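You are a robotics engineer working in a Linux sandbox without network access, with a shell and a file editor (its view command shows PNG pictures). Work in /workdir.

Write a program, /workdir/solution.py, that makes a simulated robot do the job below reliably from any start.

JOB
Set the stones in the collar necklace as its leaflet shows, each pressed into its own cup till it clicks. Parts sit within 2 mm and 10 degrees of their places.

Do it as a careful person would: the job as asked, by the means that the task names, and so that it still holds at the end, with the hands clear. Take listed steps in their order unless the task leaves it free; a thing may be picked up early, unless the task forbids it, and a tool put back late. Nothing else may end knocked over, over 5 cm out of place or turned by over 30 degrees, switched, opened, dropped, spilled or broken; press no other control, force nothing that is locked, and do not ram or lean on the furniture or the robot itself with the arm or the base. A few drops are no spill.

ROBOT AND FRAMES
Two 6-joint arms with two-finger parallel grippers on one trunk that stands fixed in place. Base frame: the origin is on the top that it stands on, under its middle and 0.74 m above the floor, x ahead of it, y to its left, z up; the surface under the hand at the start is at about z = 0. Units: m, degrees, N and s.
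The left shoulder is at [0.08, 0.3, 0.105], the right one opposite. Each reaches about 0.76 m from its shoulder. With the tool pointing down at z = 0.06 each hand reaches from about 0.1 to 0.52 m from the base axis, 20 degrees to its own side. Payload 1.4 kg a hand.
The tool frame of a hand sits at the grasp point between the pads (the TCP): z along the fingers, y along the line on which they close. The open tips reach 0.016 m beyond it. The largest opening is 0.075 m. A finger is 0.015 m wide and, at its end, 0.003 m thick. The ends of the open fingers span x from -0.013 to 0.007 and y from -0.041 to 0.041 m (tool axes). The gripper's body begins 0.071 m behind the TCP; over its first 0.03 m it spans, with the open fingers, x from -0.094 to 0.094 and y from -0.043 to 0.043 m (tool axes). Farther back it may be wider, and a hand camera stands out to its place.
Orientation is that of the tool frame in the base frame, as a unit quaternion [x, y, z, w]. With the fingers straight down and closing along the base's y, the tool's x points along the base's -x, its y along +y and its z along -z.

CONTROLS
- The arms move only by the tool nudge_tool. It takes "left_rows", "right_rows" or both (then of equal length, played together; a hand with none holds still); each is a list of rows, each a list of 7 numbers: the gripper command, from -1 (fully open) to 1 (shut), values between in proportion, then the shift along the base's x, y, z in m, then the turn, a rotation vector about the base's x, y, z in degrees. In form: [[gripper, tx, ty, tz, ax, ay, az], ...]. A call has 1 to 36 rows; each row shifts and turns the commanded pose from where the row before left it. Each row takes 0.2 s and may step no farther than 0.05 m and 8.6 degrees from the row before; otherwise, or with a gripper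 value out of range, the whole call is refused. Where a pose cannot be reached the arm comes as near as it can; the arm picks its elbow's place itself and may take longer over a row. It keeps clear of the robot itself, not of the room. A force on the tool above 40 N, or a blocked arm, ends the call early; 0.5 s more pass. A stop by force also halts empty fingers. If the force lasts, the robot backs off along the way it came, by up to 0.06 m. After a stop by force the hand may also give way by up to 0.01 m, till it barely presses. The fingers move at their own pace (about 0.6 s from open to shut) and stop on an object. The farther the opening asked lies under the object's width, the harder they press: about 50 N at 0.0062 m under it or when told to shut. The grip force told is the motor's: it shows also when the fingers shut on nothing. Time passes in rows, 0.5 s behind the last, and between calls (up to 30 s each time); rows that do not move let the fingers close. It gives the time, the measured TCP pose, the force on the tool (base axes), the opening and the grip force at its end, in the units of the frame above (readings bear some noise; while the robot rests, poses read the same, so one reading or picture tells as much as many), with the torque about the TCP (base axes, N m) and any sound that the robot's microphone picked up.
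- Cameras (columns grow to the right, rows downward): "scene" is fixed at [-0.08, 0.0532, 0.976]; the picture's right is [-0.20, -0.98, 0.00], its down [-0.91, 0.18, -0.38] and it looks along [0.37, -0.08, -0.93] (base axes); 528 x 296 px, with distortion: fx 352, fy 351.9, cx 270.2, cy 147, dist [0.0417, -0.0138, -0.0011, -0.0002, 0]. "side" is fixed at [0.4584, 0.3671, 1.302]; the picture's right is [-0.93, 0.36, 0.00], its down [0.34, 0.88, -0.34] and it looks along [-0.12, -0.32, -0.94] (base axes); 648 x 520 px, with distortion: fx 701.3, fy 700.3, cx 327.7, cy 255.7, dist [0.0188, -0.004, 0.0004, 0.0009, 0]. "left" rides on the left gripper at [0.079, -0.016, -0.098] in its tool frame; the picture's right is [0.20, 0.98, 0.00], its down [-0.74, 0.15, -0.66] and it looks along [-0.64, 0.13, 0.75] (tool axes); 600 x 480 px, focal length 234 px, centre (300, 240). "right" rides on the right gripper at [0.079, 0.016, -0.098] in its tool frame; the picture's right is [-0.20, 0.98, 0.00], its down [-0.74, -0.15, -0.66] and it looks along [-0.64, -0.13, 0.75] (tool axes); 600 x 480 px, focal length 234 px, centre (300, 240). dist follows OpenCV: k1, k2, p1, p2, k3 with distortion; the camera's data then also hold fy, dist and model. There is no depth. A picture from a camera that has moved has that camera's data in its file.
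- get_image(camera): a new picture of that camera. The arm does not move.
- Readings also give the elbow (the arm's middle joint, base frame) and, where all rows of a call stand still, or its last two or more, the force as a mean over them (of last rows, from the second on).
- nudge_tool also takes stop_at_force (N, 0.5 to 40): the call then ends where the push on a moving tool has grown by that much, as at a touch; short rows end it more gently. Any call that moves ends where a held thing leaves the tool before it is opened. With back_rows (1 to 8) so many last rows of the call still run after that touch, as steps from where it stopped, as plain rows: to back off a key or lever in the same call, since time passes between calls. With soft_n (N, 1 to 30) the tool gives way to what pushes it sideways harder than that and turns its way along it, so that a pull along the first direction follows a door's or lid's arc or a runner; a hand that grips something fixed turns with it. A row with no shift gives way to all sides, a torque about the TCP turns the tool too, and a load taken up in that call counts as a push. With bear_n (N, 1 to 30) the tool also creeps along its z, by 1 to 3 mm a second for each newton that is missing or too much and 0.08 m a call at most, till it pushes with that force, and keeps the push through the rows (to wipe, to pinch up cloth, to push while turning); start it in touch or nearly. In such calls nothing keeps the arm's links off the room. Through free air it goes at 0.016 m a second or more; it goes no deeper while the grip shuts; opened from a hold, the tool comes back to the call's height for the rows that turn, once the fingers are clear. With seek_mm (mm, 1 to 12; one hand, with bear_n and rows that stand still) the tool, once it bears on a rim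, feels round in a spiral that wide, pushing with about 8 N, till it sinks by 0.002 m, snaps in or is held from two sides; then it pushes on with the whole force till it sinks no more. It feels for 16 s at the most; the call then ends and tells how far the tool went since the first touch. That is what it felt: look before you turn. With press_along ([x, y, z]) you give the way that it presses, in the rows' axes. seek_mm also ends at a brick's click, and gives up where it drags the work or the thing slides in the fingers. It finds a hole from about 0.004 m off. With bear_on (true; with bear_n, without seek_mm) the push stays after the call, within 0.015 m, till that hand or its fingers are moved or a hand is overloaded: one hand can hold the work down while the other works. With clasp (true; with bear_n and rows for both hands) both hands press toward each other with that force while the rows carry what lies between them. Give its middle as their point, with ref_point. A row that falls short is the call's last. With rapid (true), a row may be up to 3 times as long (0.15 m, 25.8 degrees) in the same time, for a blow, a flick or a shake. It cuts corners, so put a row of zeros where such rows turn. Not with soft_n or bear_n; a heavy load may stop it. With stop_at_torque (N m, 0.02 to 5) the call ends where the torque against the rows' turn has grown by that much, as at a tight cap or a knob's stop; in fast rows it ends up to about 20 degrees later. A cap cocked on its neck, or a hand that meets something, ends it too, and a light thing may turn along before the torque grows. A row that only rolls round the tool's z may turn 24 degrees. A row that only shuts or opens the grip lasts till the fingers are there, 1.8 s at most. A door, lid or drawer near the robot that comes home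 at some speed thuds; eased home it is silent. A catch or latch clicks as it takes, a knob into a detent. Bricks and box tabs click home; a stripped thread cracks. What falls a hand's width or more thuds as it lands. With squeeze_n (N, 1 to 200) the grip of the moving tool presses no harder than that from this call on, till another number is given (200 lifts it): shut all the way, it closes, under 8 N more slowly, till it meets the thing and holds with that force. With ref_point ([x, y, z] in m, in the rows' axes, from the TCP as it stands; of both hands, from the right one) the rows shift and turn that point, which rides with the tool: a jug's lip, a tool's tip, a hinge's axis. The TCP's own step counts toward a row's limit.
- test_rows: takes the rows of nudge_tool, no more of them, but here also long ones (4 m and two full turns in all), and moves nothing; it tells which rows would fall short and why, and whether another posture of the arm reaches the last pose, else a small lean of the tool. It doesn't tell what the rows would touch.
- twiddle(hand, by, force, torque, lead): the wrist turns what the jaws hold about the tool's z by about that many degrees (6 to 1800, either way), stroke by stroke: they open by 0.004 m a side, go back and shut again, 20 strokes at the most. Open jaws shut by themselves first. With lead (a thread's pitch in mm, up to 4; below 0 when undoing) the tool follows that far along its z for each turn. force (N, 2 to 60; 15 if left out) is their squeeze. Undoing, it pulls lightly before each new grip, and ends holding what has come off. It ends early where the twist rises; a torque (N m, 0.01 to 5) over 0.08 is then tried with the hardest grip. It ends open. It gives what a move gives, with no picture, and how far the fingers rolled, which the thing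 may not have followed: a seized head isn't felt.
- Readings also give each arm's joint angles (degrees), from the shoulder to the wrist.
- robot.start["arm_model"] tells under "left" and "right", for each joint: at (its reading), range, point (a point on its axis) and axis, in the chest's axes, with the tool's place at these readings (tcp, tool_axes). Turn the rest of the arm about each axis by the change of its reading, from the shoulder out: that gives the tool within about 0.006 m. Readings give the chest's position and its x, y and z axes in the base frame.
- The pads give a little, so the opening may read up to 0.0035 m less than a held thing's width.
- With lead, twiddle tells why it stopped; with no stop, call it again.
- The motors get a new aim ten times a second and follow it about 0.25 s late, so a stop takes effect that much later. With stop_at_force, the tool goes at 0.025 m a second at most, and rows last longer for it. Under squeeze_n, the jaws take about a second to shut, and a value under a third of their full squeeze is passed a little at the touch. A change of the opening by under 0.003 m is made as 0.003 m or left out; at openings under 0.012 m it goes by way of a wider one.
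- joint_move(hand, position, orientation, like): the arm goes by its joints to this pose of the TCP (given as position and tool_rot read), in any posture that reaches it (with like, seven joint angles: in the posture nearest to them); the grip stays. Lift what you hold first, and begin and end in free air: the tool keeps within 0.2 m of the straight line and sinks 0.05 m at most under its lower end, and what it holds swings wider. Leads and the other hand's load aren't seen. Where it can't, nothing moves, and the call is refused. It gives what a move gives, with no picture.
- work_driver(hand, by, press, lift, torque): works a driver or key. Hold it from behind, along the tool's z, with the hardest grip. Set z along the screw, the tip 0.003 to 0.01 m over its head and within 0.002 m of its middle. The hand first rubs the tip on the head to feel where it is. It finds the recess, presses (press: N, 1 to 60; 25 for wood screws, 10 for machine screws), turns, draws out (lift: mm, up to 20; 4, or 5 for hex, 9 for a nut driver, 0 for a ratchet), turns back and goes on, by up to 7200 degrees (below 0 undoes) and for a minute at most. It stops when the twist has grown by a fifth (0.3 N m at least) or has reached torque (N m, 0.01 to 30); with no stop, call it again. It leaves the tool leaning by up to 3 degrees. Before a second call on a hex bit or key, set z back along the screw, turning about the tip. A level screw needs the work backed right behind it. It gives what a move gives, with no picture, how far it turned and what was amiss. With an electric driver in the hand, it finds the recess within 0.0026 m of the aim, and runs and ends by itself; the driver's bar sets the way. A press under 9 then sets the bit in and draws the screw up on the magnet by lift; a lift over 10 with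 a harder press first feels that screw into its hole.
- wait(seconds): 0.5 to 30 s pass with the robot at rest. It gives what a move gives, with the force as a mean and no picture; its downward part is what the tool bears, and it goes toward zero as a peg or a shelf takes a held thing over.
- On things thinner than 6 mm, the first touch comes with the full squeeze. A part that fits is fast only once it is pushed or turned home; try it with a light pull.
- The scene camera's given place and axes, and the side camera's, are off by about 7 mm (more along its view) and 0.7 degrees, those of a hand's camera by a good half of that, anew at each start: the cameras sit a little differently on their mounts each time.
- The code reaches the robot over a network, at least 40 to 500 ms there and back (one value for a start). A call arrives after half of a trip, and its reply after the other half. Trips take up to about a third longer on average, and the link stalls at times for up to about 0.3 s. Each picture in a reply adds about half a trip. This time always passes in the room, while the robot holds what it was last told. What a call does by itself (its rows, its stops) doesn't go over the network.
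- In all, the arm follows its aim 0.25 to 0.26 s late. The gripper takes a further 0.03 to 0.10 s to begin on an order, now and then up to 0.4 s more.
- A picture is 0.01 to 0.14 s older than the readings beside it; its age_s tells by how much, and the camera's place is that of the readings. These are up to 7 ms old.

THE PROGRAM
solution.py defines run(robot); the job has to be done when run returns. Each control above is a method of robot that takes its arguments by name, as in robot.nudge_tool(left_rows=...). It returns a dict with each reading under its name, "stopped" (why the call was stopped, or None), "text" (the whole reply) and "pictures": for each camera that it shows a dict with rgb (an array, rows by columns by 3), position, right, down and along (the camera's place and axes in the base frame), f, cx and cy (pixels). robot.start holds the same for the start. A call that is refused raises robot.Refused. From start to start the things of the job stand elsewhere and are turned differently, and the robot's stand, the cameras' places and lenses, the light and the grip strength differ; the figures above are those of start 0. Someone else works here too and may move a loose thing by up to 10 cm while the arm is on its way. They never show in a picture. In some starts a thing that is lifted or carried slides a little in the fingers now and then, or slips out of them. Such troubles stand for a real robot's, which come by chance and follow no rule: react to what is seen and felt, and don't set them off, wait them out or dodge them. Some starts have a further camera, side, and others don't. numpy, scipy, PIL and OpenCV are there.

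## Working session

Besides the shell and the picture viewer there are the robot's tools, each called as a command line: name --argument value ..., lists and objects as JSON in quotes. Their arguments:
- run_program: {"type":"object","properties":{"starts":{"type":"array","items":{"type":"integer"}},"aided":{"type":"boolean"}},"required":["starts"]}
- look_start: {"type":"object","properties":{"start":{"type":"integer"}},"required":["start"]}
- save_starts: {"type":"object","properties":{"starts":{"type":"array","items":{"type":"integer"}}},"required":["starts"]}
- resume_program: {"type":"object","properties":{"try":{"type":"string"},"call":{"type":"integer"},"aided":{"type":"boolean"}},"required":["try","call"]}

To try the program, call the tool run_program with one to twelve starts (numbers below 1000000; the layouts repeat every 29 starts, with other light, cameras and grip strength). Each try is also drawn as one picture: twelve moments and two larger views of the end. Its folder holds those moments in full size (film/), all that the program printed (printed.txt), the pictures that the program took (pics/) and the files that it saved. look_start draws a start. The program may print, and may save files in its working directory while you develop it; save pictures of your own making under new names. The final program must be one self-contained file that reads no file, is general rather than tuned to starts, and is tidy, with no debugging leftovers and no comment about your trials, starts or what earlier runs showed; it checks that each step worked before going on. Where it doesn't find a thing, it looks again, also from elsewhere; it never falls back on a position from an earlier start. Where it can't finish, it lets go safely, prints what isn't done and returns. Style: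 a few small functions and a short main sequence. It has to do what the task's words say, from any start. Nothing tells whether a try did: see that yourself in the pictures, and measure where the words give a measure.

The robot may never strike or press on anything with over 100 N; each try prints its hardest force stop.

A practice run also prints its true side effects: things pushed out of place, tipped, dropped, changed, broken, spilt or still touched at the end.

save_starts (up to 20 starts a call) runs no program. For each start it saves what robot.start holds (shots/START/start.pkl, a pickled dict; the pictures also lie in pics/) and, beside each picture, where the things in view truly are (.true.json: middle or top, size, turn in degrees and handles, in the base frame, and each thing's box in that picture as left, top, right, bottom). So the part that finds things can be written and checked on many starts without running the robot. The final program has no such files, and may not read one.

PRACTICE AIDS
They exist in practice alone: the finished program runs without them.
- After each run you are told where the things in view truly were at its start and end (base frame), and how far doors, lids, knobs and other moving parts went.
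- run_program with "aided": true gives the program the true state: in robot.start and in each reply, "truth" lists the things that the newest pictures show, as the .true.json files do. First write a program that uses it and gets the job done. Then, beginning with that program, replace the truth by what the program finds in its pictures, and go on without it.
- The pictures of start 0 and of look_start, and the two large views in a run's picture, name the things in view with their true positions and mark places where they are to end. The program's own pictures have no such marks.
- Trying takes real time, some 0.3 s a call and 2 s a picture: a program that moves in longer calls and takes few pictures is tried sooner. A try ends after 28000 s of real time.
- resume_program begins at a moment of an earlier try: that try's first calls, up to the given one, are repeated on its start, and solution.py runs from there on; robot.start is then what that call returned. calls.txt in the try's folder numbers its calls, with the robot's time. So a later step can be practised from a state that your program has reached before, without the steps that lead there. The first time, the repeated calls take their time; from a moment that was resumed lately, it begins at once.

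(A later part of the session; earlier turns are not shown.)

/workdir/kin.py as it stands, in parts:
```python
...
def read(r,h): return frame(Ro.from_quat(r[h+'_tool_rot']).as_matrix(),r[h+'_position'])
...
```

run_program --starts '[33,32,36,57,41,45,51,31]' --aided true

```text
start 33: the program ran to its end; ended at 2350 s after 1256 calls; force stops 1, the hardest at 69 N; side effects: none; picture: runs/017_start33/film.png
truly, at the start (base frame, m): teal round stone middle [0.423, 0.091, 0.018], turned -3.0 degrees; teal round stone middle [0.43, 0.148, 0.018], turned -120.0 degrees; teal round stone middle [0.381, -0.21, 0.018], turned -116.0 degrees; red round stone middle [0.273, 0.162, 0.018], turned 17.0 degrees; red round stone middle [0.472, -0.288, 0.008], turned 159.0 degrees; white round stone middle [0.264, -0.383, 0.008], turned -160.0 degrees; white round stone middle [0.352, -0.276, 0.018], turned 165.0 degrees; purple square stone middle [0.437, -0.229, 0.017], turned 146.0 degrees; purple square stone middle [0.163, 0.219, 0.007], turned 41.0 degrees; green square stone middle [0.275, -0.359, 0.007], turned 40.0 degrees; green square stone middle [0.337, 0.145, 0.017], turned -103.0 degrees; blue oval stone middle [0.12, 0.123, 0.008], turned -88.0 degrees; pink drop stone middle [0.157, -0.14, 0.007], turned 92.0 degrees; short brown ring cone middle [0.625, 0.245, 0.028], turned -90.0 degrees; short beige ring cone middle [0.625, 0.355, 0.028], turned -90.0 degrees; black project board middle [0.31, -0.07, 0.01], turned -90.0 degrees
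truly, at the end (base frame, m): teal round stone middle [0.32, -0.015, 0.021], turned -71.0 degrees; teal round stone middle [0.318, -0.128, 0.021], turned -154.0 degrees; teal round stone middle [0.295, -0.071, 0.021], turned -108.0 degrees; red round stone middle [0.302, -0.041, 0.021], turned 120.0 degrees; red round stone middle [0.301, -0.102, 0.021], turned -117.0 degrees; white round stone middle [0.344, -0.145, 0.021], turned 54.0 degrees; white round stone middle [0.346, 0.001, 0.021], turned -69.0 degrees; purple square stone middle [0.264, -0.033, 0.02], turned 180.0 degrees; purple square stone middle [0.263, -0.108, 0.02], turned 179.0 degrees; green square stone middle [0.282, -0.141, 0.02], turned -91.0 degrees; green square stone middle [0.285, -0.001, 0.02], turned -91.0 degrees; blue oval stone middle [0.258, -0.071, 0.021], turned -89.0 degrees; pink drop stone middle [0.217, -0.07, 0.021], turned -91.0 degrees; teal t-shirt middle [0.306, -0.612, 0.036], its own corners (two of the hem, then the upper outer ends) [[0.31, -0.691, 0.005], [0.302, -0.619, 0.005], [0.404, -0.563, 0.005], [0.229, -0.667, 0.005]], the middle of its top edge [0.329, -0.528, 0.009], 20% lying open; white basket middle [0.315, -0.615, 0.043], turned 0.0 degrees; collar necklace middle [0.316, -0.071, 0.013], turned -91.0 degrees
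real 2301s cpu 141s sim 2350s calls 1256 pics 451

start 32: the program ran to its end; ended at 2618 s after 1244 calls; force stops 0; side effects: none; picture: runs/017_start32/film.png
truly, at the start (base frame, m): teal round stone middle [0.46, 0.169, 0.008], turned 151.0 degrees; teal round stone middle [0.463, 0.251, 0.008], turned -1.0 degrees; teal round stone middle [0.461, -0.031, 0.008], turned -75.0 degrees; red round stone middle [0.323, 0.329, 0.008], turned -18.0 degrees; red round stone middle [0.349, -0.131, 0.018], turned 14.0 degrees; white round stone middle [0.231, -0.14, 0.018], turned -15.0 degrees; white round stone middle [0.3, -0.178, 0.018], turned -153.0 degrees; purple square stone middle [0.339, 0.254, 0.017], turned 110.0 degrees; purple square stone middle [0.175, 0.185, 0.017], turned -89.0 degrees; green square stone middle [0.159, 0.051, 0.007], turned 120.0 degrees; green square stone middle [0.404, 0.205, 0.017], turned 93.0 degrees; blue oval stone middle [0.162, 0.232, 0.014], turned 109.0 degrees; pink drop stone middle [0.15, -0.131, 0.008], turned 93.0 degrees; teal t-shirt middle [0.306, -0.512, 0.036], its own corners (two of the hem, then the upper outer ends) [[0.31, -0.591, 0.005], [0.302, -0.519, 0.005], [0.404, -0.463, 0.005], [0.229, -0.567, 0.005]], the middle of its top edge [0.329, -0.428, 0.009], 20% lying open; short white ring cone middle [0.625, -0.345, 0.028], turned -90.0 degrees; white basket middle [0.315, -0.515, 0.043], turned 0.0 degrees
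truly, at the end (base frame, m): teal round stone middle [0.318, 0.084, 0.021], turned 116.0 degrees; teal round stone middle [0.319, -0.028, 0.021], turned 169.0 degrees; teal round stone middle [0.295, 0.028, 0.021], turned -62.0 degrees; red round stone middle [0.301, -0.002, 0.021], turned -86.0 degrees; red round stone middle [0.301, 0.059, 0.021], turned -96.0 degrees; white round stone middle [0.344, 0.101, 0.021], turned 163.0 degrees; white round stone middle [0.345, -0.044, 0.021], turned 18.0 degrees; purple square stone middle [0.263, -0.01, 0.02], turned -180.0 degrees; purple square stone middle [0.263, 0.066, 0.02], turned 90.0 degrees; green square stone middle [0.282, 0.098, 0.02], turned -90.0 degrees; green square stone middle [0.283, -0.042, 0.02], turned -179.0 degrees; blue oval stone middle [0.258, 0.028, 0.021], turned -91.0 degrees; pink drop stone middle [0.217, 0.027, 0.021], turned -90.0 degrees; teal t-shirt middle [0.306, -0.512, 0.036], its own corners (two of the hem, then the upper outer ends) [[0.31, -0.591, 0.005], [0.302, -0.519, 0.005], [0.404, -0.463, 0.005], [0.229, -0.567, 0.005]], the middle of its top edge [0.329, -0.428, 0.009], 20% lying open; white basket middle [0.315, -0.515, 0.043], turned 0.0 degrees
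real 2661s cpu 137s sim 2617s calls 1244 pics 434

start 36: the program ran to its end; ended at 3721 s after 2078 calls; force stops 1, the hardest at 68 N; side effects: none; picture: runs/017_start36/film.png
truly, at the start (base frame, m): teal round stone middle [0.423, 0.227, 0.018], turned 21.0 degrees; teal round stone middle [0.376, 0.213, 0.018], turned 48.0 degrees; teal round stone middle [0.357, -0.097, 0.018], turned -80.0 degrees; red round stone middle [0.387, 0.28, 0.018], turned -80.0 degrees; red round stone middle [0.29, -0.104, 0.018], turned -82.0 degrees; white round stone middle [0.172, -0.121, 0.018], turned -73.0 degrees; white round stone middle [0.421, -0.122, 0.018], turned 156.0 degrees; purple square stone middle [0.335, 0.189, 0.017], turned -93.0 degrees; purple square stone middle [0.145, 0.196, 0.007], turned 116.0 degrees; green square stone middle [0.113, -0.097, 0.007], turned 98.0 degrees; green square stone middle [0.404, 0.173, 0.017], turned -107.0 degrees; blue oval stone middle [0.149, 0.292, 0.008], turned -64.0 degrees; pink drop stone middle [0.324, -0.249, 0.008], turned -45.0 degrees; teal t-shirt middle [0.306, -0.512, 0.036], its own corners (two of the hem, then the upper outer ends) [[0.31, -0.591, 0.005], [0.302, -0.519, 0.005], [0.404, -0.463, 0.005], [0.229, -0.567, 0.005]], the middle of its top edge [0.329, -0.428, 0.009], 20% lying open; short white ring cone middle [0.625, -0.345, 0.028], turned -90.0 degrees; short brown ring cone middle [0.625, 0.345, 0.028], turned -90.0 degrees
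truly, at the end (base frame, m): teal round stone middle [0.32, -0.028, 0.021], turned -9.0 degrees; teal round stone middle [0.319, 0.084, 0.021], turned 138.0 degrees; teal round stone middle [0.296, 0.028, 0.021], turned -78.0 degrees; red round stone middle [0.302, -0.002, 0.021], turned -58.0 degrees; red round stone middle [0.302, 0.059, 0.021], turned -31.0 degrees; white round stone middle [0.346, -0.044, 0.021], turned 165.0 degrees; white round stone middle [0.345, 0.101, 0.021], turned -4.0 degrees; purple square stone middle [0.264, 0.066, 0.02], turned -180.0 degrees; purple square stone middle [0.264, -0.01, 0.02], turned 0.0 degrees; green square stone middle [0.284, -0.042, 0.02], turned -90.0 degrees; green square stone middle [0.283, 0.098, 0.02], turned -90.0 degrees; blue oval stone middle [0.259, 0.028, 0.021], turned -89.0 degrees; pink drop stone middle [0.217, 0.028, 0.021], turned -90.0 degrees; teal t-shirt middle [0.306, -0.512, 0.036], its own corners (two of the hem, then the upper outer ends) [[0.31, -0.591, 0.005], [0.302, -0.519, 0.005], [0.404, -0.463, 0.005], [0.229, -0.567, 0.005]], the middle of its top edge [0.329, -0.428, 0.009], 20% lying open; white basket middle [0.315, -0.515, 0.043], turned 0.0 degrees
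real 3614s cpu 262s sim 3721s calls 2078 pics 730

start 57: the program ran to its end; ended at 2888 s after 1841 calls; force stops 0; side effects: none; picture: runs/017_start57/film.png
truly, at the start (base frame, m): teal round stone middle [0.414, 0.103, 0.018], turned -160.0 degrees; teal round stone middle [0.311, 0.021, 0.018], turned 137.0 degrees; teal round stone middle [0.318, -0.262, 0.018], turned -108.0 degrees; red round stone middle [0.291, 0.15, 0.008], turned 129.0 degrees; red round stone middle [0.375, -0.292, 0.018], turned -26.0 degrees; white round stone middle [0.125, -0.316, 0.008], turned -84.0 degrees; white round stone middle [0.349, -0.327, 0.018], turned -134.0 degrees; purple square stone middle [0.291, 0.099, 0.017], turned -9.0 degrees; purple square stone middle [0.192, 0.039, 0.017], turned -70.0 degrees; green square stone middle [0.307, -0.369, 0.017], turned -69.0 degrees; green square stone middle [0.368, 0.086, 0.017], turned 73.0 degrees; blue oval stone middle [0.185, 0.177, 0.009], turned -103.0 degrees; pink drop stone middle [0.256, -0.409, 0.008], turned 129.0 degrees; collar leaflet middle [0.58, -0.194, 0.133], turned -89.0 degrees; black project board middle [0.31, -0.12, 0.01], turned -90.0 degrees; collar necklace middle [0.315, -0.12, 0.013], turned -90.0 degrees
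truly, at the end (base frame, m): teal round stone middle [0.317, -0.064, 0.021], turned -180.0 degrees; teal round stone middle [0.294, -0.12, 0.021], turned 174.0 degrees; teal round stone middle [0.318, -0.176, 0.021], turned -30.0 degrees; red round stone middle [0.3, -0.151, 0.021], turned 53.0 degrees; red round stone middle [0.3, -0.09, 0.021], turned 21.0 degrees; white round stone middle [0.125, -0.316, 0.008], turned -84.0 degrees; white round stone middle [0.343, -0.047, 0.021], turned -128.0 degrees; purple square stone middle [0.262, -0.158, 0.02], turned 90.0 degrees; purple square stone middle [0.262, -0.083, 0.02], turned 90.0 degrees; green square stone middle [0.282, -0.191, 0.02], turned -89.0 degrees; green square stone middle [0.281, -0.05, 0.02], turned 90.0 degrees; blue oval stone middle [0.257, -0.121, 0.021], turned 90.0 degrees; pink drop stone middle [0.215, -0.121, 0.021], turned -90.0 degrees; teal t-shirt middle [0.306, -0.662, 0.036], its own corners (two of the hem, then the upper outer ends) [[0.31, -0.741, 0.005], [0.302, -0.669, 0.005], [0.404, -0.613, 0.005], [0.229, -0.717, 0.005]], the middle of its top edge [0.329, -0.578, 0.009], 20% lying open; white basket middle [0.315, -0.665, 0.043], turned 0.0 degrees; collar necklace middle [0.314, -0.12, 0.013], turned -90.0 degrees
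Not done: the white stone at [ 34. -73.] mm is not set.
real 2722s cpu 232s sim 2888s calls 1841 pics 598

start 41: the program ran to its end; ended at 5908 s after 3279 calls; force stops 1, the hardest at 88 N; side effects: none; picture: runs/017_start41/film.png
truly, at the start (base frame, m): teal round stone middle [0.336, 0.241, 0.018], turned 15.0 degrees; teal round stone middle [0.486, 0.167, 0.018], turned 126.0 degrees; teal round stone middle [0.474, -0.128, 0.018], turned 53.0 degrees; red round stone middle [0.294, 0.195, 0.018], turned 16.0 degrees; red round stone middle [0.404, -0.127, 0.018], turned -46.0 degrees; white round stone middle [0.357, -0.277, 0.008], turned 70.0 degrees; white round stone middle [0.488, -0.163, 0.018], turned -15.0 degrees; purple square stone middle [0.496, 0.23, 0.017], turned 0.0 degrees; purple square stone middle [0.225, 0.193, 0.017], turned 11.0 degrees; green square stone middle [0.3, -0.14, 0.017], turned 70.0 degrees; green square stone middle [0.413, 0.241, 0.017], turned -76.0 degrees; blue oval stone middle [0.165, 0.236, 0.008], turned -31.0 degrees; pink drop stone middle [0.203, -0.056, 0.008], turned -50.0 degrees; teal t-shirt middle [0.356, -0.512, 0.036], its own corners (two of the hem, then the upper outer ends) [[0.36, -0.591, 0.005], [0.352, -0.519, 0.005], [0.454, -0.463, 0.005], [0.279, -0.567, 0.005]], the middle of its top edge [0.379, -0.428, 0.009], 20% lying open; white basket middle [0.365, -0.515, 0.043], turned 0.0 degrees; black project board middle [0.36, 0.03, 0.01], turned -90.0 degrees
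truly, at the end (base frame, m): teal round stone middle [0.371, 0.09, 0.021], turned -133.0 degrees; teal round stone middle [0.347, 0.034, 0.021], turned 57.0 degrees; teal round stone middle [0.37, -0.022, 0.021], turned 164.0 degrees; red round stone middle [0.353, 0.065, 0.021], turned -15.0 degrees; red round stone middle [0.353, 0.004, 0.021], turned 57.0 degrees; white round stone middle [0.397, 0.107, 0.021], turned 124.0 degrees; white round stone middle [0.26, -0.108, 0.018], turned 73.0 degrees; purple square stone middle [0.315, -0.003, 0.02], turned 180.0 degrees; purple square stone middle [0.315, 0.072, 0.02], turned 0.0 degrees; green square stone middle [0.334, -0.036, 0.02], turned -91.0 degrees; green square stone middle [0.335, 0.104, 0.02], turned -91.0 degrees; blue oval stone middle [0.31, 0.034, 0.021], turned 89.0 degrees; pink drop stone middle [0.268, 0.035, 0.021], turned -91.0 degrees; teal t-shirt middle [0.356, -0.512, 0.036], its own corners (two of the hem, then the upper outer ends) [[0.36, -0.591, 0.005], [0.352, -0.519, 0.005], [0.454, -0.463, 0.005], [0.279, -0.567, 0.005]], the middle of its top edge [0.379, -0.428, 0.009], 20% lying open; white basket middle [0.365, -0.515, 0.043], turned 0.0 degrees
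Not done: the white stone at [ 34. -73.] mm is not set.
real 5225s cpu 454s sim 5908s calls 3279 pics 1188

start 45: the program ran to its end; ended at 3749 s after 2172 calls; force stops 0; side effects: none; picture: runs/017_start45/film.png
truly, at the start (base frame, m): teal round stone middle [0.43, 0.296, 0.018], turned -10.0 degrees; teal round stone middle [0.388, 0.287, 0.018], turned -99.0 degrees; teal round stone middle [0.314, -0.064, 0.018], turned -93.0 degrees; red round stone middle [0.275, 0.289, 0.018], turned 98.0 degrees; red round stone middle [0.37, -0.121, 0.018], turned -64.0 degrees; white round stone middle [0.313, -0.161, 0.018], turned -87.0 degrees; white round stone middle [0.42, -0.107, 0.018], turned -54.0 degrees; purple square stone middle [0.433, 0.24, 0.017], turned -47.0 degrees; purple square stone middle [0.127, 0.233, 0.007], turned -65.0 degrees; green square stone middle [0.242, -0.236, 0.007], turned -158.0 degrees; green square stone middle [0.31, 0.209, 0.017], turned 128.0 degrees; blue oval stone middle [0.161, 0.291, 0.013], turned -46.0 degrees; pink drop stone middle [0.114, -0.106, 0.008], turned -166.0 degrees; teal t-shirt middle [0.306, -0.462, 0.036], its own corners (two of the hem, then the upper outer ends) [[0.31, -0.541, 0.005], [0.302, -0.469, 0.005], [0.404, -0.413, 0.005], [0.229, -0.517, 0.005]], the middle of its top edge [0.329, -0.378, 0.009], 20% lying open; white basket middle [0.315, -0.465, 0.043], turned 0.0 degrees; short white ring cone middle [0.625, -0.295, 0.028], turned -90.0 degrees
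truly, at the end (base frame, m): teal round stone middle [0.317, 0.028, 0.021], turned -63.0 degrees; teal round stone middle [0.317, 0.14, 0.021], turned 16.0 degrees; teal round stone middle [0.293, 0.084, 0.021], turned -148.0 degrees; red round stone middle [0.3, 0.115, 0.021], turned 111.0 degrees; red round stone middle [0.3, 0.054, 0.021], turned -37.0 degrees; white round stone middle [0.343, 0.011, 0.021], turned -174.0 degrees; white round stone middle [0.344, 0.157, 0.021], turned -172.0 degrees; purple square stone middle [0.262, 0.046, 0.02], turned -90.0 degrees; purple square stone middle [0.262, 0.122, 0.02], turned 90.0 degrees; green square stone middle [0.281, 0.014, 0.02], turned 180.0 degrees; green square stone middle [0.282, 0.154, 0.02], turned 90.0 degrees; blue oval stone middle [0.138, 0.29, 0.008], turned -149.0 degrees; pink drop stone middle [0.215, 0.084, 0.021], turned -91.0 degrees; teal t-shirt middle [0.306, -0.462, 0.036], its own corners (two of the hem, then the upper outer ends) [[0.31, -0.541, 0.005], [0.302, -0.469, 0.005], [0.404, -0.413, 0.005], [0.229, -0.517, 0.005]], the middle of its top edge [0.329, -0.378, 0.009], 20% lying open; white basket middle [0.315, -0.465, 0.043], turned 0.0 degrees; collar necklace middle [0.314, 0.084, 0.013], turned -90.0 degrees
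Not done: the blue stone at [-53.   0.] mm is not set.
real 3569s cpu 184s sim 3749s calls 2172 pics 744

start 51: the program ran to its end; ended at 7785 s after 3518 calls; force stops 0; side effects: none; picture: runs/017_start51/film.png
truly, at the start (base frame, m): teal round stone middle [0.406, 0.236, 0.018], turned 43.0 degrees; teal round stone middle [0.419, 0.156, 0.018], turned 66.0 degrees; teal round stone middle [0.523, -0.159, 0.008], turned -15.0 degrees; red round stone middle [0.517, 0.33, 0.008], turned -72.0 degrees; red round stone middle [0.352, -0.173, 0.018], turned 126.0 degrees; white round stone middle [0.287, -0.126, 0.018], turned -148.0 degrees; white round stone middle [0.429, -0.093, 0.018], turned -110.0 degrees; purple square stone middle [0.371, 0.166, 0.017], turned 160.0 degrees; purple square stone middle [0.262, 0.318, 0.007], turned 1.0 degrees; green square stone middle [0.207, -0.12, 0.007], turned -146.0 degrees; green square stone middle [0.481, 0.222, 0.017], turned -142.0 degrees; blue oval stone middle [0.231, 0.194, 0.018], turned -29.0 degrees; pink drop stone middle [0.19, -0.046, 0.008], turned -172.0 degrees; teal t-shirt middle [0.356, -0.512, 0.036], its own corners (two of the hem, then the upper outer ends) [[0.36, -0.591, 0.005], [0.352, -0.519, 0.005], [0.454, -0.463, 0.005], [0.279, -0.567, 0.005]], the middle of its top edge [0.379, -0.428, 0.009], 20% lying open; white basket middle [0.365, -0.515, 0.043], turned 0.0 degrees; black project board middle [0.36, 0.03, 0.01], turned -90.0 degrees
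truly, at the end (base frame, m): teal round stone middle [0.375, 0.088, 0.021], turned 124.0 degrees; teal round stone middle [0.351, 0.032, 0.021], turned 29.0 degrees; teal round stone middle [0.374, -0.025, 0.021], turned 0.0 degrees; red round stone middle [0.357, 0.001, 0.021], turned -149.0 degrees; red round stone middle [0.357, 0.062, 0.021], turned -107.0 degrees; white round stone middle [0.401, -0.042, 0.022], turned -148.0 degrees; white round stone middle [0.401, 0.104, 0.021], turned 61.0 degrees; purple square stone middle [0.319, 0.069, 0.02], turned -90.0 degrees; purple square stone middle [0.319, -0.006, 0.02], turned 90.0 degrees; green square stone middle [0.339, -0.039, 0.02], turned 179.0 degrees; green square stone middle [0.34, 0.102, 0.02], turned 0.0 degrees; blue oval stone middle [0.314, 0.032, 0.021], turned -92.0 degrees; pink drop stone middle [0.273, 0.032, 0.021], turned -90.0 degrees; teal t-shirt middle [0.356, -0.512, 0.036], its own corners (two of the hem, then the upper outer ends) [[0.36, -0.591, 0.005], [0.352, -0.519, 0.005], [0.454, -0.463, 0.005], [0.279, -0.567, 0.005]], the middle of its top edge [0.379, -0.428, 0.009], 20% lying open; white basket middle [0.365, -0.515, 0.043], turned 0.0 degrees
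Not done: the white stone at [ 34. -73.] mm is not set.
real 6726s cpu 458s sim 7785s calls 3518 pics 1311

start 31: the program ran to its end; ended at 4195 s after 2444 calls; force stops 1, the hardest at 53 N; side effects: none; picture: runs/017_start31/film.png
truly, at the start (base frame, m): teal round stone middle [0.468, 0.099, 0.018], turned 94.0 degrees; teal round stone middle [0.461, 0.158, 0.018], turned -158.0 degrees; teal round stone middle [0.509, -0.128, 0.008], turned -19.0 degrees; red round stone middle [0.312, 0.285, 0.008], turned 3.0 degrees; red round stone middle [0.473, -0.14, 0.018], turned -38.0 degrees; white round stone middle [0.299, -0.261, 0.018], turned 123.0 degrees; white round stone middle [0.389, -0.155, 0.018], turned 49.0 degrees; purple square stone middle [0.381, 0.123, 0.017], turned -26.0 degrees; purple square stone middle [0.225, 0.184, 0.017], turned -153.0 degrees; green square stone middle [0.182, -0.114, 0.007], turned 37.0 degrees; green square stone middle [0.417, 0.175, 0.017], turned 155.0 degrees; blue oval stone middle [0.175, 0.174, 0.008], turned 66.0 degrees; pink drop stone middle [0.195, -0.064, 0.007], turned 126.0 degrees; teal t-shirt middle [0.356, -0.562, 0.036], its own corners (two of the hem, then the upper outer ends) [[0.36, -0.641, 0.005], [0.352, -0.569, 0.005], [0.454, -0.513, 0.005], [0.279, -0.617, 0.005]], the middle of its top edge [0.379, -0.478, 0.009], 20% lying open; white basket middle [0.365, -0.565, 0.043], turned 0.0 degrees; short brown ring cone middle [0.675, 0.295, 0.028], turned -90.0 degrees
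truly, at the end (base frame, m): teal round stone middle [0.347, -0.018, 0.021], turned 53.0 degrees; teal round stone middle [0.371, 0.038, 0.021], turned 4.0 degrees; teal round stone middle [0.37, -0.074, 0.021], turned 80.0 degrees; red round stone middle [0.353, -0.048, 0.021], turned -28.0 degrees; red round stone middle [0.353, 0.013, 0.021], turned -169.0 degrees; white round stone middle [0.26, 0.12, 0.018], turned 42.0 degrees; white round stone middle [0.398, 0.055, 0.021], turned 170.0 degrees; purple square stone middle [0.316, 0.021, 0.02], turned 179.0 degrees; purple square stone middle [0.315, -0.055, 0.02], turned -1.0 degrees; green square stone middle [0.334, -0.088, 0.02], turned -1.0 degrees; green square stone middle [0.336, 0.053, 0.02], turned 89.0 degrees; blue oval stone middle [0.31, -0.017, 0.021], turned 89.0 degrees; pink drop stone middle [0.269, -0.017, 0.021], turned -91.0 degrees; teal t-shirt middle [0.356, -0.562, 0.036], its own corners (two of the hem, then the upper outer ends) [[0.36, -0.641, 0.005], [0.352, -0.569, 0.005], [0.454, -0.513, 0.005], [0.279, -0.617, 0.005]], the middle of its top edge [0.379, -0.478, 0.009], 20% lying open; white basket middle [0.365, -0.565, 0.043], turned 0.0 degrees
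Not done: the white stone at [ 34. -73.] mm is not set.
real 3981s cpu 290s sim 4195s calls 2444 pics 844
```

```bash
cd /workdir && for s in 33 32 36 57 41 45 51 31; do echo "== $s"; grep -n "STOPPED\|REFUSED\|SHORT\|FINGERS\|Traceback" runs/017_start$s/log.txt | cut -c1-220 | head -12; done
```

```text
== 33
199:   808 #444        STOPPED stopped in row 6 (left hand): the force on the tool passed its limit at 69 N (the readings are from after the stop); the commanded pose is now the measured one
== 32
== 36
306:  1130 #568        STOPPED stopped in row 9 (right hand): the force on the tool passed its limit at 68 N (the readings are from after the stop); the commanded pose is now the measured one
598:  2331 #1245   STOPPED stopped in row 10 (right hand): the arm was blocked; the commanded pose is now the measured one
600:  2375 #1275     STOPPED stopped in row 4 (right hand): the arm was blocked; the commanded pose is now the measured one
601:  2378 #1278     STOPPED stopped in row 4 (right hand): the arm was blocked; the commanded pose is now the measured one
602:  2380 #1281     STOPPED stopped in row 5 (right hand): the arm was blocked; the commanded pose is now the measured one
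603:  2382 #1284     STOPPED stopped in row 3 (right hand): the arm was blocked; the commanded pose is now the measured one
604:  2382 #1285     REFUSED joint_move it found no way there; nothing moved
605:  2383 #1287     STOPPED stopped in row 3 (right hand): the arm was blocked; the commanded pose is now the measured one
606:  2383 #1288     REFUSED joint_move it found no way there; nothing moved
607:  2385 #1290     STOPPED stopped in row 4 (right hand): the arm was blocked; the commanded pose is now the measured one
608:  2385 #1291     REFUSED joint_move it found no way there; nothing moved
609:  2386 #1293     STOPPED stopped in row 3 (right hand): the arm was blocked; the commanded pose is now the measured one
== 57
186:   631 #339      STOPPED stopped in row 19 (right hand): the arm was blocked (arm near the robot's body); the commanded pose is now the measured one
== 41
117:   448 #237        STOPPED stopped in row 6 (right hand): the force on the tool passed its limit at 88 N (the readings are from after the stop); the commanded pose is now the measured one
894:  3626 #1897     STOPPED stopped in row 22 (right hand): the arm was blocked; the commanded pose is now the measured one
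== 45
== 51
== 31
46:   217 #121        STOPPED stopped (left hand): the force on the tool passed its limit at 53 N (the readings are from after the stop); the commanded pose is now the measured one
626:  2394 #1277     STOPPED stopped in row 30 (left hand): the arm was blocked (arm near the robot's body); the commanded pose is now the measured one
```

```bash
cd /workdir && cat > tmp/sm.py <<'EOF'
"one line per advance"
import sys,re,glob
run=int(sys.argv[1])
for s in sys.argv[2].split(','):
    L=open(f'/workdir/runs/{run:03d}_start{s}/log.txt').read().split('\n'); out=[]; cur=None
    for l in L:
        if 'advance ====' in l:
            m=re.search(r'^\s*(\d+) #(\d+).*==== (\w+) \[(.*?)\] (\d+) from (\w+)',l); cur=[f'#{m[2]} {m[6][:2]}']; out.append(cur)
        elif re.search(r'#\d+\s+survey $',l): cur=['SURVEY']; out.append(cur)
        elif cur is None: continue
        elif 'fit_stone:' in l:
            m=re.search(r'tilt (\d+) yaw.*true\[(.*?)\] tilt (\d+)',l)
            if m:
                e=max(abs(float(x)) for x in m[2].split())
                cur.append(f't{m[1]}' + (f'(true{m[3]})' if abs(int(m[1])-int(m[3]))>12 else '')+(f'(e{e:.0f})' if e>2 else ''))
        elif 'inspect:' in l: cur.append(l.split('inspect: ')[1][0].upper()+('' if 'True' in l else '-lost'))
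        elif 'plan_grasp: NONE' in l: cur.append('noplan')
        elif 'still_there: False' in l: cur.append('moved')
        elif 'pick: False' in l: cur.append('nopick')
        elif 'STOPPED' in l: cur.append('SLIP' if 'left the tool' in l else 'STOP')
        elif ' touch ' in l: cur.append('z'+re.search(r'base \[\s*\S+\s+\S+\s+(\S+?)\s*\]',l)[1])
        elif 'insert: False' in l: cur.append('noins')
        elif re.search(r'put_down $',l): cur.append('put')
        elif ' bear ' in l: cur.append('b'+l.split('bear ')[1].split()[0])
        elif 'seat: True' in l: cur.append('NOTSET' if 'NOT SET' in l else 'SET')
        elif 'check_hold: False' in l: cur.append('nohold')
    print('==',s); print(' | '.join(re.sub(r'(b\d+ )+(b\d+)',r'\2',' '.join(c)) for c in out))
EOF
python tmp/sm.py 17 33,32,36,57,41,45,51,31
```

```text
== 33
SURVEY | #108 te t1(e50) R z15. b22 SET | #149 re t1(e50) L z12.9 b15 SET | #194 re t139(e50) t138(e50) R put | #228 re t89(e50) R put | #251 re t1(e50) R z12.8 b15 SET | #288 te t133(true0)(e70) t134(true0)(e66) L-lost | SURVEY | #357 te t1(e25) L z12.4 b15 SET | #397 te t3(e50) L z17.9 z14.5 b22 STOP b30 NOTSET | #447 te t6(e50) t3(e50) R z14.8 b15 SET | #487 wh t1(e50) R nohold noins put nohold | #508 wh t1(e50) R nohold noins put nohold | #529 wh t0(e49) R z15.5 b22 SET | #579 wh t175(true0)(e51) t1(e50) R nohold noins put nohold | #611 wh t0(e50) R nohold noins put nohold | #632 wh t0(e50) R nohold noins put nohold | #655 wh t0(e50) R nohold noins put nohold | #680 wh t0(e50) R nohold noins put nohold | SURVEY | #761 wh t1(e50) L nohold noins put nohold | #788 wh t0(e50) R nohold noins put nohold | #816 wh t1(e50) R nohold noins put nohold | #837 wh t1(e50) L moved nopick | SURVEY | #906 wh t1(e50) R z14.6 b15 SET | #946 pu t1(e50) R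 z12.7 b15 SET | #981 pu t4(e50) t2(e51) L z16.8 z14.2 b15 SET | #1035 gr t0(e49) L z15.4 b15 SET | #1068 gr t179(e50) R put | #1096 gr t91(e49) R put | #1117 gr t1(e49) R z14.5 b15 SET | #1150 pi t87(e50) t91(e49) R put | #1180 pi t2(e48) R z14.8 b15 SET | #1213 bl t1(e50) L z14.3 b22 SET
== 32
SURVEY | #70 te t7 t5 R noins put | #100 te t1 L z15.3 b30 NOTSET | #146 te t21 t20 L put | #171 te t2 L z12.8 b15 SET | #214 re t2 R z17.4 z14.3 b30 NOTSET | #275 re t18(true0) t11 L put | #307 re t1 L z12.5 b15 SET | #344 re t136 L put | #364 re t88 R put | #386 re t2 R z12.7 b15 SET | #433 te t4 L z14.9 b15 SET | #481 te t8 L z15.2 b30 NOTSET | #521 te t12 t9 R z14.1 b22 SET | #564 wh t1 R z16.1 z16. b15 SET | #611 wh t0 R nohold noins put nohold | #634 wh t1 R nohold noins put nohold | #655 wh t1 R nohold noins put nohold | #676 wh t0 R nohold noins put nohold | #697 wh t1 R nohold noins put nohold | SURVEY | #775 wh t1 L moved nopick | SURVEY | #843 wh t0 R nohold noins put nohold | #869 wh t1 R nohold noins put nohold | #894 wh t1 L z15.1 b15 SET | #928 pu t1 L z12.4 b15 SET | #962 pu t0 L z14.7 b15 SET | #1001 gr t3 R z14.5 b15 SET | #1041 gr t1 L z14.9 b15 SET | #1075 pi t1 R z14.3 b15 SET | #1121 bl t29 t30 R put | #1162 bl t1 R z15.4 b30 NOTSET | #1202 bl t7 t8 L z15.9 b15 SET
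== 36
SURVEY | #70 te t1 R z12.5 b15 SET | #104 re t4 R z13.8 b30 NOTSET | #144 re t15(true0) t15(true0) L put | #173 re t1 L z12.6 b22 SET | #206 re t3 t3 L z12.7 b30 NOTSET | #248 re t18(true0) t16(true0) R put | #276 re t2 R noins put | #299 re t2 L z14.5 b30 NOTSET | #341 re t16(true0) t17(true0) R put | SURVEY | #424 re t1 L z15.3 b15 SET | #462 te t1 L z14.6 b15 SET | #497 te t1 L z14.6 b15 SET | #534 wh t1 R z15. b22 STOP b30 NOTSET | #571 wh t178(true0)(e4) L put nohold | #593 wh t174 t176 L put nohold | #616 wh t93 L put | #637 wh t1 L z16.5 z16.8 z17.3 noins put | SURVEY | #734 wh t6 t7 R-lost | SURVEY | #803 wh t0 L z16.1 z16.8 z17.1 noins put | #863 wh t0 L nohold noins put nohold | #884 wh t5 t7 R-lost | SURVEY | #956 wh t0 L z15.2 b15 SET | #994 wh t109(true0)(e242) t113(true0)(e241) R-lost | SURVEY | #1070 wh t4(e372) t91(true0)(e362) L-lost | SURVEY | #1149 wh t34(true0)(e148) t83(true0)(e147) R-lost | SURVEY | #1220 wh t51(true0)(e229) t108(true0)(e228) R-lost | SURVEY STOP STOP STOP STOP STOP STOP STOP STOP STOP STOP | #1337 wh t91(true0)(e172) t64(true0)(e164) R-lost | SURVEY | #1407 wh t18(true0)(e374) t1(e375) L-lost | SURVEY | #1488 wh t86(true0)(e136) t86(true0)(e136) L-lost | SURVEY | #1560 wh t111(true0)(e269) t30(true0)(e281) R-lost | SURVEY | #1631 wh t1 L nohold noins put nohold | #1660 wh t1 R nohold noins put nohold | SURVEY | #1744 wh t1 R z11.8 b15 SET | #1776 pu t0 L z16.6 noins put | #1811 pu t0 L z12.3 b15 SET | #1842 pu t1 L z14.2 b15 SET | #1905 gr t1 L z14.4 b15 SET | #1934 gr t4 L z14.3 b15 SET | #1972 pi t1 R z13.4 b15 SET | #2007 bl t1 L put | #2043 bl t2 L z15.5 b15 SET
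== 57
SURVEY | #72 te t1 R z12.7 b30 NOTSET | #111 te t179(true0)(e3) t1 R z12.6 b15 SET | #146 re t2 R z15.4 b15 SET | #181 re t1 R z14.6 b30 SET | #219 te t0 L z15.5 b15 SET | #261 te t1 R z12.5 b15 SET | #301 wh t1 R z15.7 b15 SET | #336 wh STOP t88 R noplan L-lost | SURVEY | #416 wh t87 R noplan L-lost | SURVEY | #513 wh t72(true90)(e201) t73(true90)(e202) R-lost | SURVEY | #586 wh t89 R noplan L-lost | SURVEY | #675 wh t138(true90)(e201) t68(true90)(e200) R-lost | SURVEY | #747 wh t118(true90)(e164) t7(true90)(e164) R-lost | SURVEY | #824 wh t87 R noplan L-lost | SURVEY | #917 wh t157(true90)(e205) t155(true90)(e203) R-lost | SURVEY | #989 wh t1(true90)(e200) t85(e200) R-lost | SURVEY | #1062 wh t178(true90)(e163) t115(true90)(e162) R-lost | SURVEY | #1137 wh t49(true90)(e143) t111(true90)(e123) R-lost | SURVEY | #1279 wh t43(true90)(e127) t53(true90)(e129) R-lost | SURVEY | #1353 wh t145(true0)(e404) t1(e399) L-lost | SURVEY | #1450 wh t159(true90)(e140) t2(true90)(e140) R-lost | SURVEY | #1524 pu t1 L z12.5 b15 SET | #1563 pu t1 t1 R z12.3 b15 SET | #1611 gr t1 L z15.1 b15 SET | #1649 gr t2 t3 R z12.3 b15 SET | #1696 pi t1 R z15.2 b15 SET | #1735 bl t147 t146 L put | #1767 bl t91 R put | #1789 bl t3 L z17.9 z14.6 b15 SET
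== 41
SURVEY | #70 te t4 L z14.5 b30 NOTSET | #117 te t6 t6 L z12.8 b15 SET | #158 re t1 L z14.6 b15 SET | #190 re t3 t3 R z13. b30 STOP b30 NOTSET | #240 re t88 t87 R put | #265 re t2 R z13. b30 NOTSET | #305 re t16(true0) t15(true0) R put | #328 re t2 R z12.8 b30 NOTSET | SURVEY | #424 re t18(true0) t155(true0)(e3) R put | #447 re t82 R put | #468 re t3 R z15.2 b30 NOTSET | #506 re t16(true0)(e3) t173(true0)(e4) L put | #538 re t26(true90)(e39) t91(e15) R-lost | SURVEY | #610 re t89(e3) R put | #632 re t2 L z16.1 z16.8 noins put | #678 re t5(e3) L z13.2 b22 SET | #716 te t1 L z14.7 b30 NOTSET | #749 te t175(true0) t177(true0)(e3) L put | #778 te t93 t90 R put | #808 te t89 R put | #831 te t1 R noins put | SURVEY | #910 te t2(e3) L z13. b15 SET | #946 te t3(e3) R z14.7 b30 NOTSET | #989 te t7(e4) t8(e3) R noins put | #1018 te t4(e3) R z15.3 b15 SET | #1059 wh t1(e4) R nohold noins put nohold | #1080 wh t0(e3) L-lost | SURVEY | #1146 wh t1(e3) L-lost | SURVEY | #1213 wh t1(e3) L moved nopick | SURVEY | #1279 wh t1(e3) R noins put | SURVEY | #1358 wh t179(e3) t179(e3) L put | #1390 wh t64(true0)(e9) t74(true0)(e10) L put | #1419 wh t92(e3) L moved nopick | SURVEY | #1484 wh t86(e3) R moved nopick | SURVEY | #1551 wh t89(e3) L put nohold | SURVEY | #1635 wh t0(e4) L z14.1 b15 SET | #1674 wh t137(true0)(e287) t138(true0)(e287) R-lost | SURVEY | #1751 wh t0 R-lost | SURVEY | #1819 wh t133(true0)(e384) t90(true0)(e385) L-lost | SURVEY | #1890 wh STOP R-lost | SURVEY | #1959 wh t99(true0)(e380) t104(true0)(e380) L-lost | SURVEY | #2073 wh t1 L moved nopick | SURVEY | #2138 wh t90(true0)(e288) t43(true0)(e289) R-lost | SURVEY | #2210 wh R-lost | SURVEY | #2271 wh t1 L moved nopick | SURVEY | #2337 wh t116(true0)(e380) t61(true0)(e373) L-lost | SURVEY | #2404 wh t107(true0)(e378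) t162(true0)(e378) L-lost | SURVEY | #2474 wh t86(true0)(e43) t59(true0)(e56) L-lost | SURVEY | #2546 wh t102(true0)(e291) t102(true0)(e290) L noplan R-lost | SURVEY | #2631 wh t64(true0)(e120) t94(true0)(e121) L-lost | SURVEY | #2701 pu t2(e3) L z14.9 b8 SET | #2740 pu t2(e4) t2(e5) L z14.6 b30 NOTSET | #2784 pu t16(e3) R put | #2810 pu t87(true180)(e36) t134(true180)(e15) R-lost | SURVEY | #2882 pu t179(e3) R put | #2902 pu t90 R put | SURVEY | #2981 pu t1(e3) L z17.5 z14.8 b15 SET | #3035 gr t1(e3) L z14.8 b15 SET | #3070 gr t1 R z14.9 b15 SET | #3110 pi t1 R z14.3 b15 SET | #3148 bl t0 L noins put | #3238 bl t3(e3) L z16.9 z14.6 b15 SET
== 45
SURVEY | #70 te t2 R z12.8 b15 SET | #114 re t1 L z17.3 z14.3 b15 SET | #164 re t2 R z13.4 b22 SET | #211 te t1 L z12.8 b15 SET | #243 te t0 L z14. b15 SET | #276 wh t1 L z15. b15 SET | #313 wh t0 R z16.2 z16.9 z16.9 noins put | #376 wh t0 R z15.6 b30 NOTSET | #418 wh t179(true0)(e3) L moved nopick | SURVEY | #485 wh t178(true0)(e3) R put | #504 wh t94(e3) L put | SURVEY | #594 wh t1(e4) L z15.9 b15 SET | #630 pu t7(e4) R noins put | #663 pu t1(e4) L z12.9 b15 SET | #701 pu t0(e3) L z15.1 b15 SET | #738 gr t1(e3) L z13. b30 NOTSET | #772 gr t17(e4) L put | #793 gr t0(e4) L z15.5 b30 NOTSET | #831 gr t16(e4) L put | #853 gr t0(e4) L z14.6 b15 SET | #884 gr t3(e6) R z14. b15 SET | #920 pi t2(e3) R z14.2 b30 NOTSET | #968 pi t15(true0)(e6) t6(e5) L z14.6 b15 SET | #1010 bl t27(e5) t27(e5) L noplan t28(e4) R noplan | SURVEY | #1092 bl t27(e5) t27(e5) L nopick | SURVEY | #1185 bl t1(e5) L noplan t1 R noplan | SURVEY | #1269 bl t1(e5) L noplan t1 R noplan | SURVEY | #1352 bl t1(e5) L noplan t0 R noplan | SURVEY | #1436 bl t1 R noplan t2(e4) L noplan | SURVEY | #1514 bl t1(e5) L noplan t1 R noplan | SURVEY | #1597 bl t2(e5) L noplan t1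 R noplan | SURVEY | #1680 bl t1 R noplan t2(e4) L noplan | SURVEY | #1758 bl t1(e5) L noplan t1 R noplan | SURVEY | #1841 bl t1(e5) L noplan t1 R noplan | SURVEY | #1924 bl t1 R noplan t2(e4) L noplan | SURVEY | #2003 bl t1(e5) L noplan t0 R noplan | SURVEY | #2087 bl t1(e5) L noplan t1 R noplan | SURVEY
== 51
SURVEY | #70 te t1 L z15. b30 NOTSET | #115 te t11 t11 L put | #138 te t1 L z12.8 b30 NOTSET | #181 te t10 L z16.1 z13.9 b30 NOTSET | #235 te t177(true0)(e3) L nopick | SURVEY | #308 te t5 t5 R z13.2 b30 NOTSET | #349 te t8 L z15.2 b30 NOTSET | #396 te t6 L z15.3 b15 SET | #427 re t3 R z12.9 b30 NOTSET | #470 re t157(true22)(e3) t19 L put | #502 re t1 L z14.7 b30 NOTSET | #544 re t19(true0) t19(true0)(e3) L put | #571 re t10 t3 R z15.4 b30 NOTSET | SURVEY | #680 re t100(true63)(e3) t70 R put | #712 re t4 R z16.5 z16.9 z17.1 noins put | #763 re t3(e3) R z13.1 b30 NOTSET | #803 re t20(true0) t17(true0) R put | #828 re t3 R z16.2 z12.5 b22 SET | #878 re t90 L put | #906 re t88 t93(e3) L put | #940 re t3(e3) R z12.1 b30 NOTSET | #979 re t15(true0) t14(true0) R put | #1004 re t3 R z15.7 b15 SET | #1043 te t1 L z13. b30 NOTSET | #1078 te t23(e3) t22(e3) L put | #1101 te t1(e3) L z12.8 b30 NOTSET | #1147 te t9(e3) t2(e3) L z13.3 b30 NOTSET | #1191 te t12(e3) t179(true0)(e3) L put | SURVEY | #1275 te R-lost | SURVEY | #1334 te t141(e4) L put | #1358 te t92(e4) t95(e4) L put | #1383 te t88(true0)(e6) t174(true0)(e6) R noplan t1(e4) L z12.8 b15 SET | #1433 te t170(e3) t169(e3) R put | #1467 te t67(true90)(e11) t94(e10) R-lost | SURVEY | #1537 te t87(e4) t89(e5) R put | #1563 te t1(e3) R z10.1 b15 SET | #1602 wh t0(e3) R moved nopick | SURVEY | #1668 wh t0(e3) R noins put nohold | #1692 wh t1(e4) L moved nopick | SURVEY | #1757 wh t1(e4) L moved nopick | SURVEY | #1826 wh t1(e4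) L moved nopick | SURVEY | #1894 wh t0(e4) R noins put | #1914 wh t1(e4) L moved nopick | SURVEY | #1981 wh t1(e4) L z16.7 z18.6 z15.9 b30 NOTSET | #2055 wh t175(true0)(e4) R put | #2082 wh t142(e5) t139(e5) L put | SURVEY | #2166 wh t92(e4) L put | #2190 wh t1(e5) t1(e6) R-lost | SURVEY | #2265 wh t1(e5) L z15.1 b15 SET | #2300 wh t0(e4) R z15.6 b30 NOTSET | #2342 wh t178(true0)(e4) R moved nopick | SURVEY | #2409 wh t178(true0)(e4) R nopick | SURVEY | #2486 wh t96(true0)(e134) t88(true0)(e134) L-lost | SURVEY | #2555 wh t179(true0)(e4) R put | SURVEY | #2645 wh t140(e4) L moved nopick | SURVEY | #2713 wh t138(e4) t138(e4) R put | #2741 wh t87(e4) R put | #2762 wh t1(e4) L moved nopick | SURVEY | #2830 wh t1(e4) R z18.1 z15.5 b30 NOTSET | SURVEY | #2943 wh t178(true0)(e4) R nopick | SURVEY | #3021 wh R-lost | SURVEY | #3080 wh t116(true0)(e196) t89(true0)(e194) L-lost | SURVEY | #3153 wh R-lost | SURVEY | #3221 pu t1(e5) L z14.9 b15 SET | #3255 pu t1(e4) L z14.6 b15 SET | #3301 gr t1(e4) L z13. b30 NOTSET | #3335 gr t19(e5) t16(e5) L put | #3360 gr t0(e5) L z13. b15 SET | #3395 gr t2(e4) R z14.2 b15 SET | #3433 pi t1(e4) L z16.9 z14.9 b15 SET | #3482 bl t3(e6) L z15.2 b15 SET
== 31
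SURVEY | #71 te t1 L z12.7 b30 STOP NOTSET | #122 te t8 t3 R z15.1 b30 NOTSET | #169 te t3 t3 R z14.6 b30 NOTSET | #209 te t2 R z12.9 b30 SET | #252 re t1 R z12.7 b15 SET | #285 re t92 L put | #312 re t1 L z13.1 b22 SET | #365 te t0 L z14.4 b15 SET | #404 te t4 R noins put | #434 te t2 R z15.3 b15 SET | #465 wh t1 R z15.3 b30 NOTSET | #515 wh t178(true0)(e3) L moved nopick | SURVEY | #582 wh t178(true0)(e3) L moved nopick | SURVEY | #650 wh t178(true0)(e3) L moved nopick | SURVEY | #717 wh t178(true0)(e3) L moved nopick | SURVEY | #786 wh t2 L moved nopick | SURVEY | #858 wh t1 R z29.2 z18.1 noins put | #906 wh t89 L put | #928 wh t2 R moved nopick | SURVEY | #1000 wh t1 L z29.4 z20.6 z18.2 noins put | SURVEY | #1108 wh t1 L z29.1 z21.4 z13.3 b30 NOTSET | #1179 wh t179(true0)(e3) R put | #1207 wh t95(e3) L put | #1232 wh t1 L z15.7 b15 SET | #1274 wh STOP t170(true90)(e391) t18(true90)(e391) L-lost | SURVEY | #1472 wh t90 L put nohold | #1497 wh t1 L noins put | #1518 wh t0 R-lost | SURVEY | #1590 wh t1 R-lost | SURVEY | #1659 wh t1 L noins put | #1684 wh t1 R-lost | SURVEY | #1756 wh t0 R-lost | SURVEY | #1824 wh t1 L noins put | #1849 wh t0 R-lost | SURVEY | #1922 wh L-lost | SURVEY | #1998 wh t2 L noins put | #2021 wh t1 R moved nopick | SURVEY | #2096 wh t98(true0)(e454) t94(true0)(e452) R-lost | SURVEY | #2170 pu t1 L z14.6 b15 SET | #2210 pu t1 t1 L z14.9 b22 SET | #2257 gr t1 L z14.3 b15 SET | #2290 gr t1 R z13.9 b15 SET | #2334 pi t88(e3) t89(e3) R put | #2362 pi t4(e3) t3 R z12.8 b15 SET | #2399 bl t2 R z13.8 b22 SET
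```

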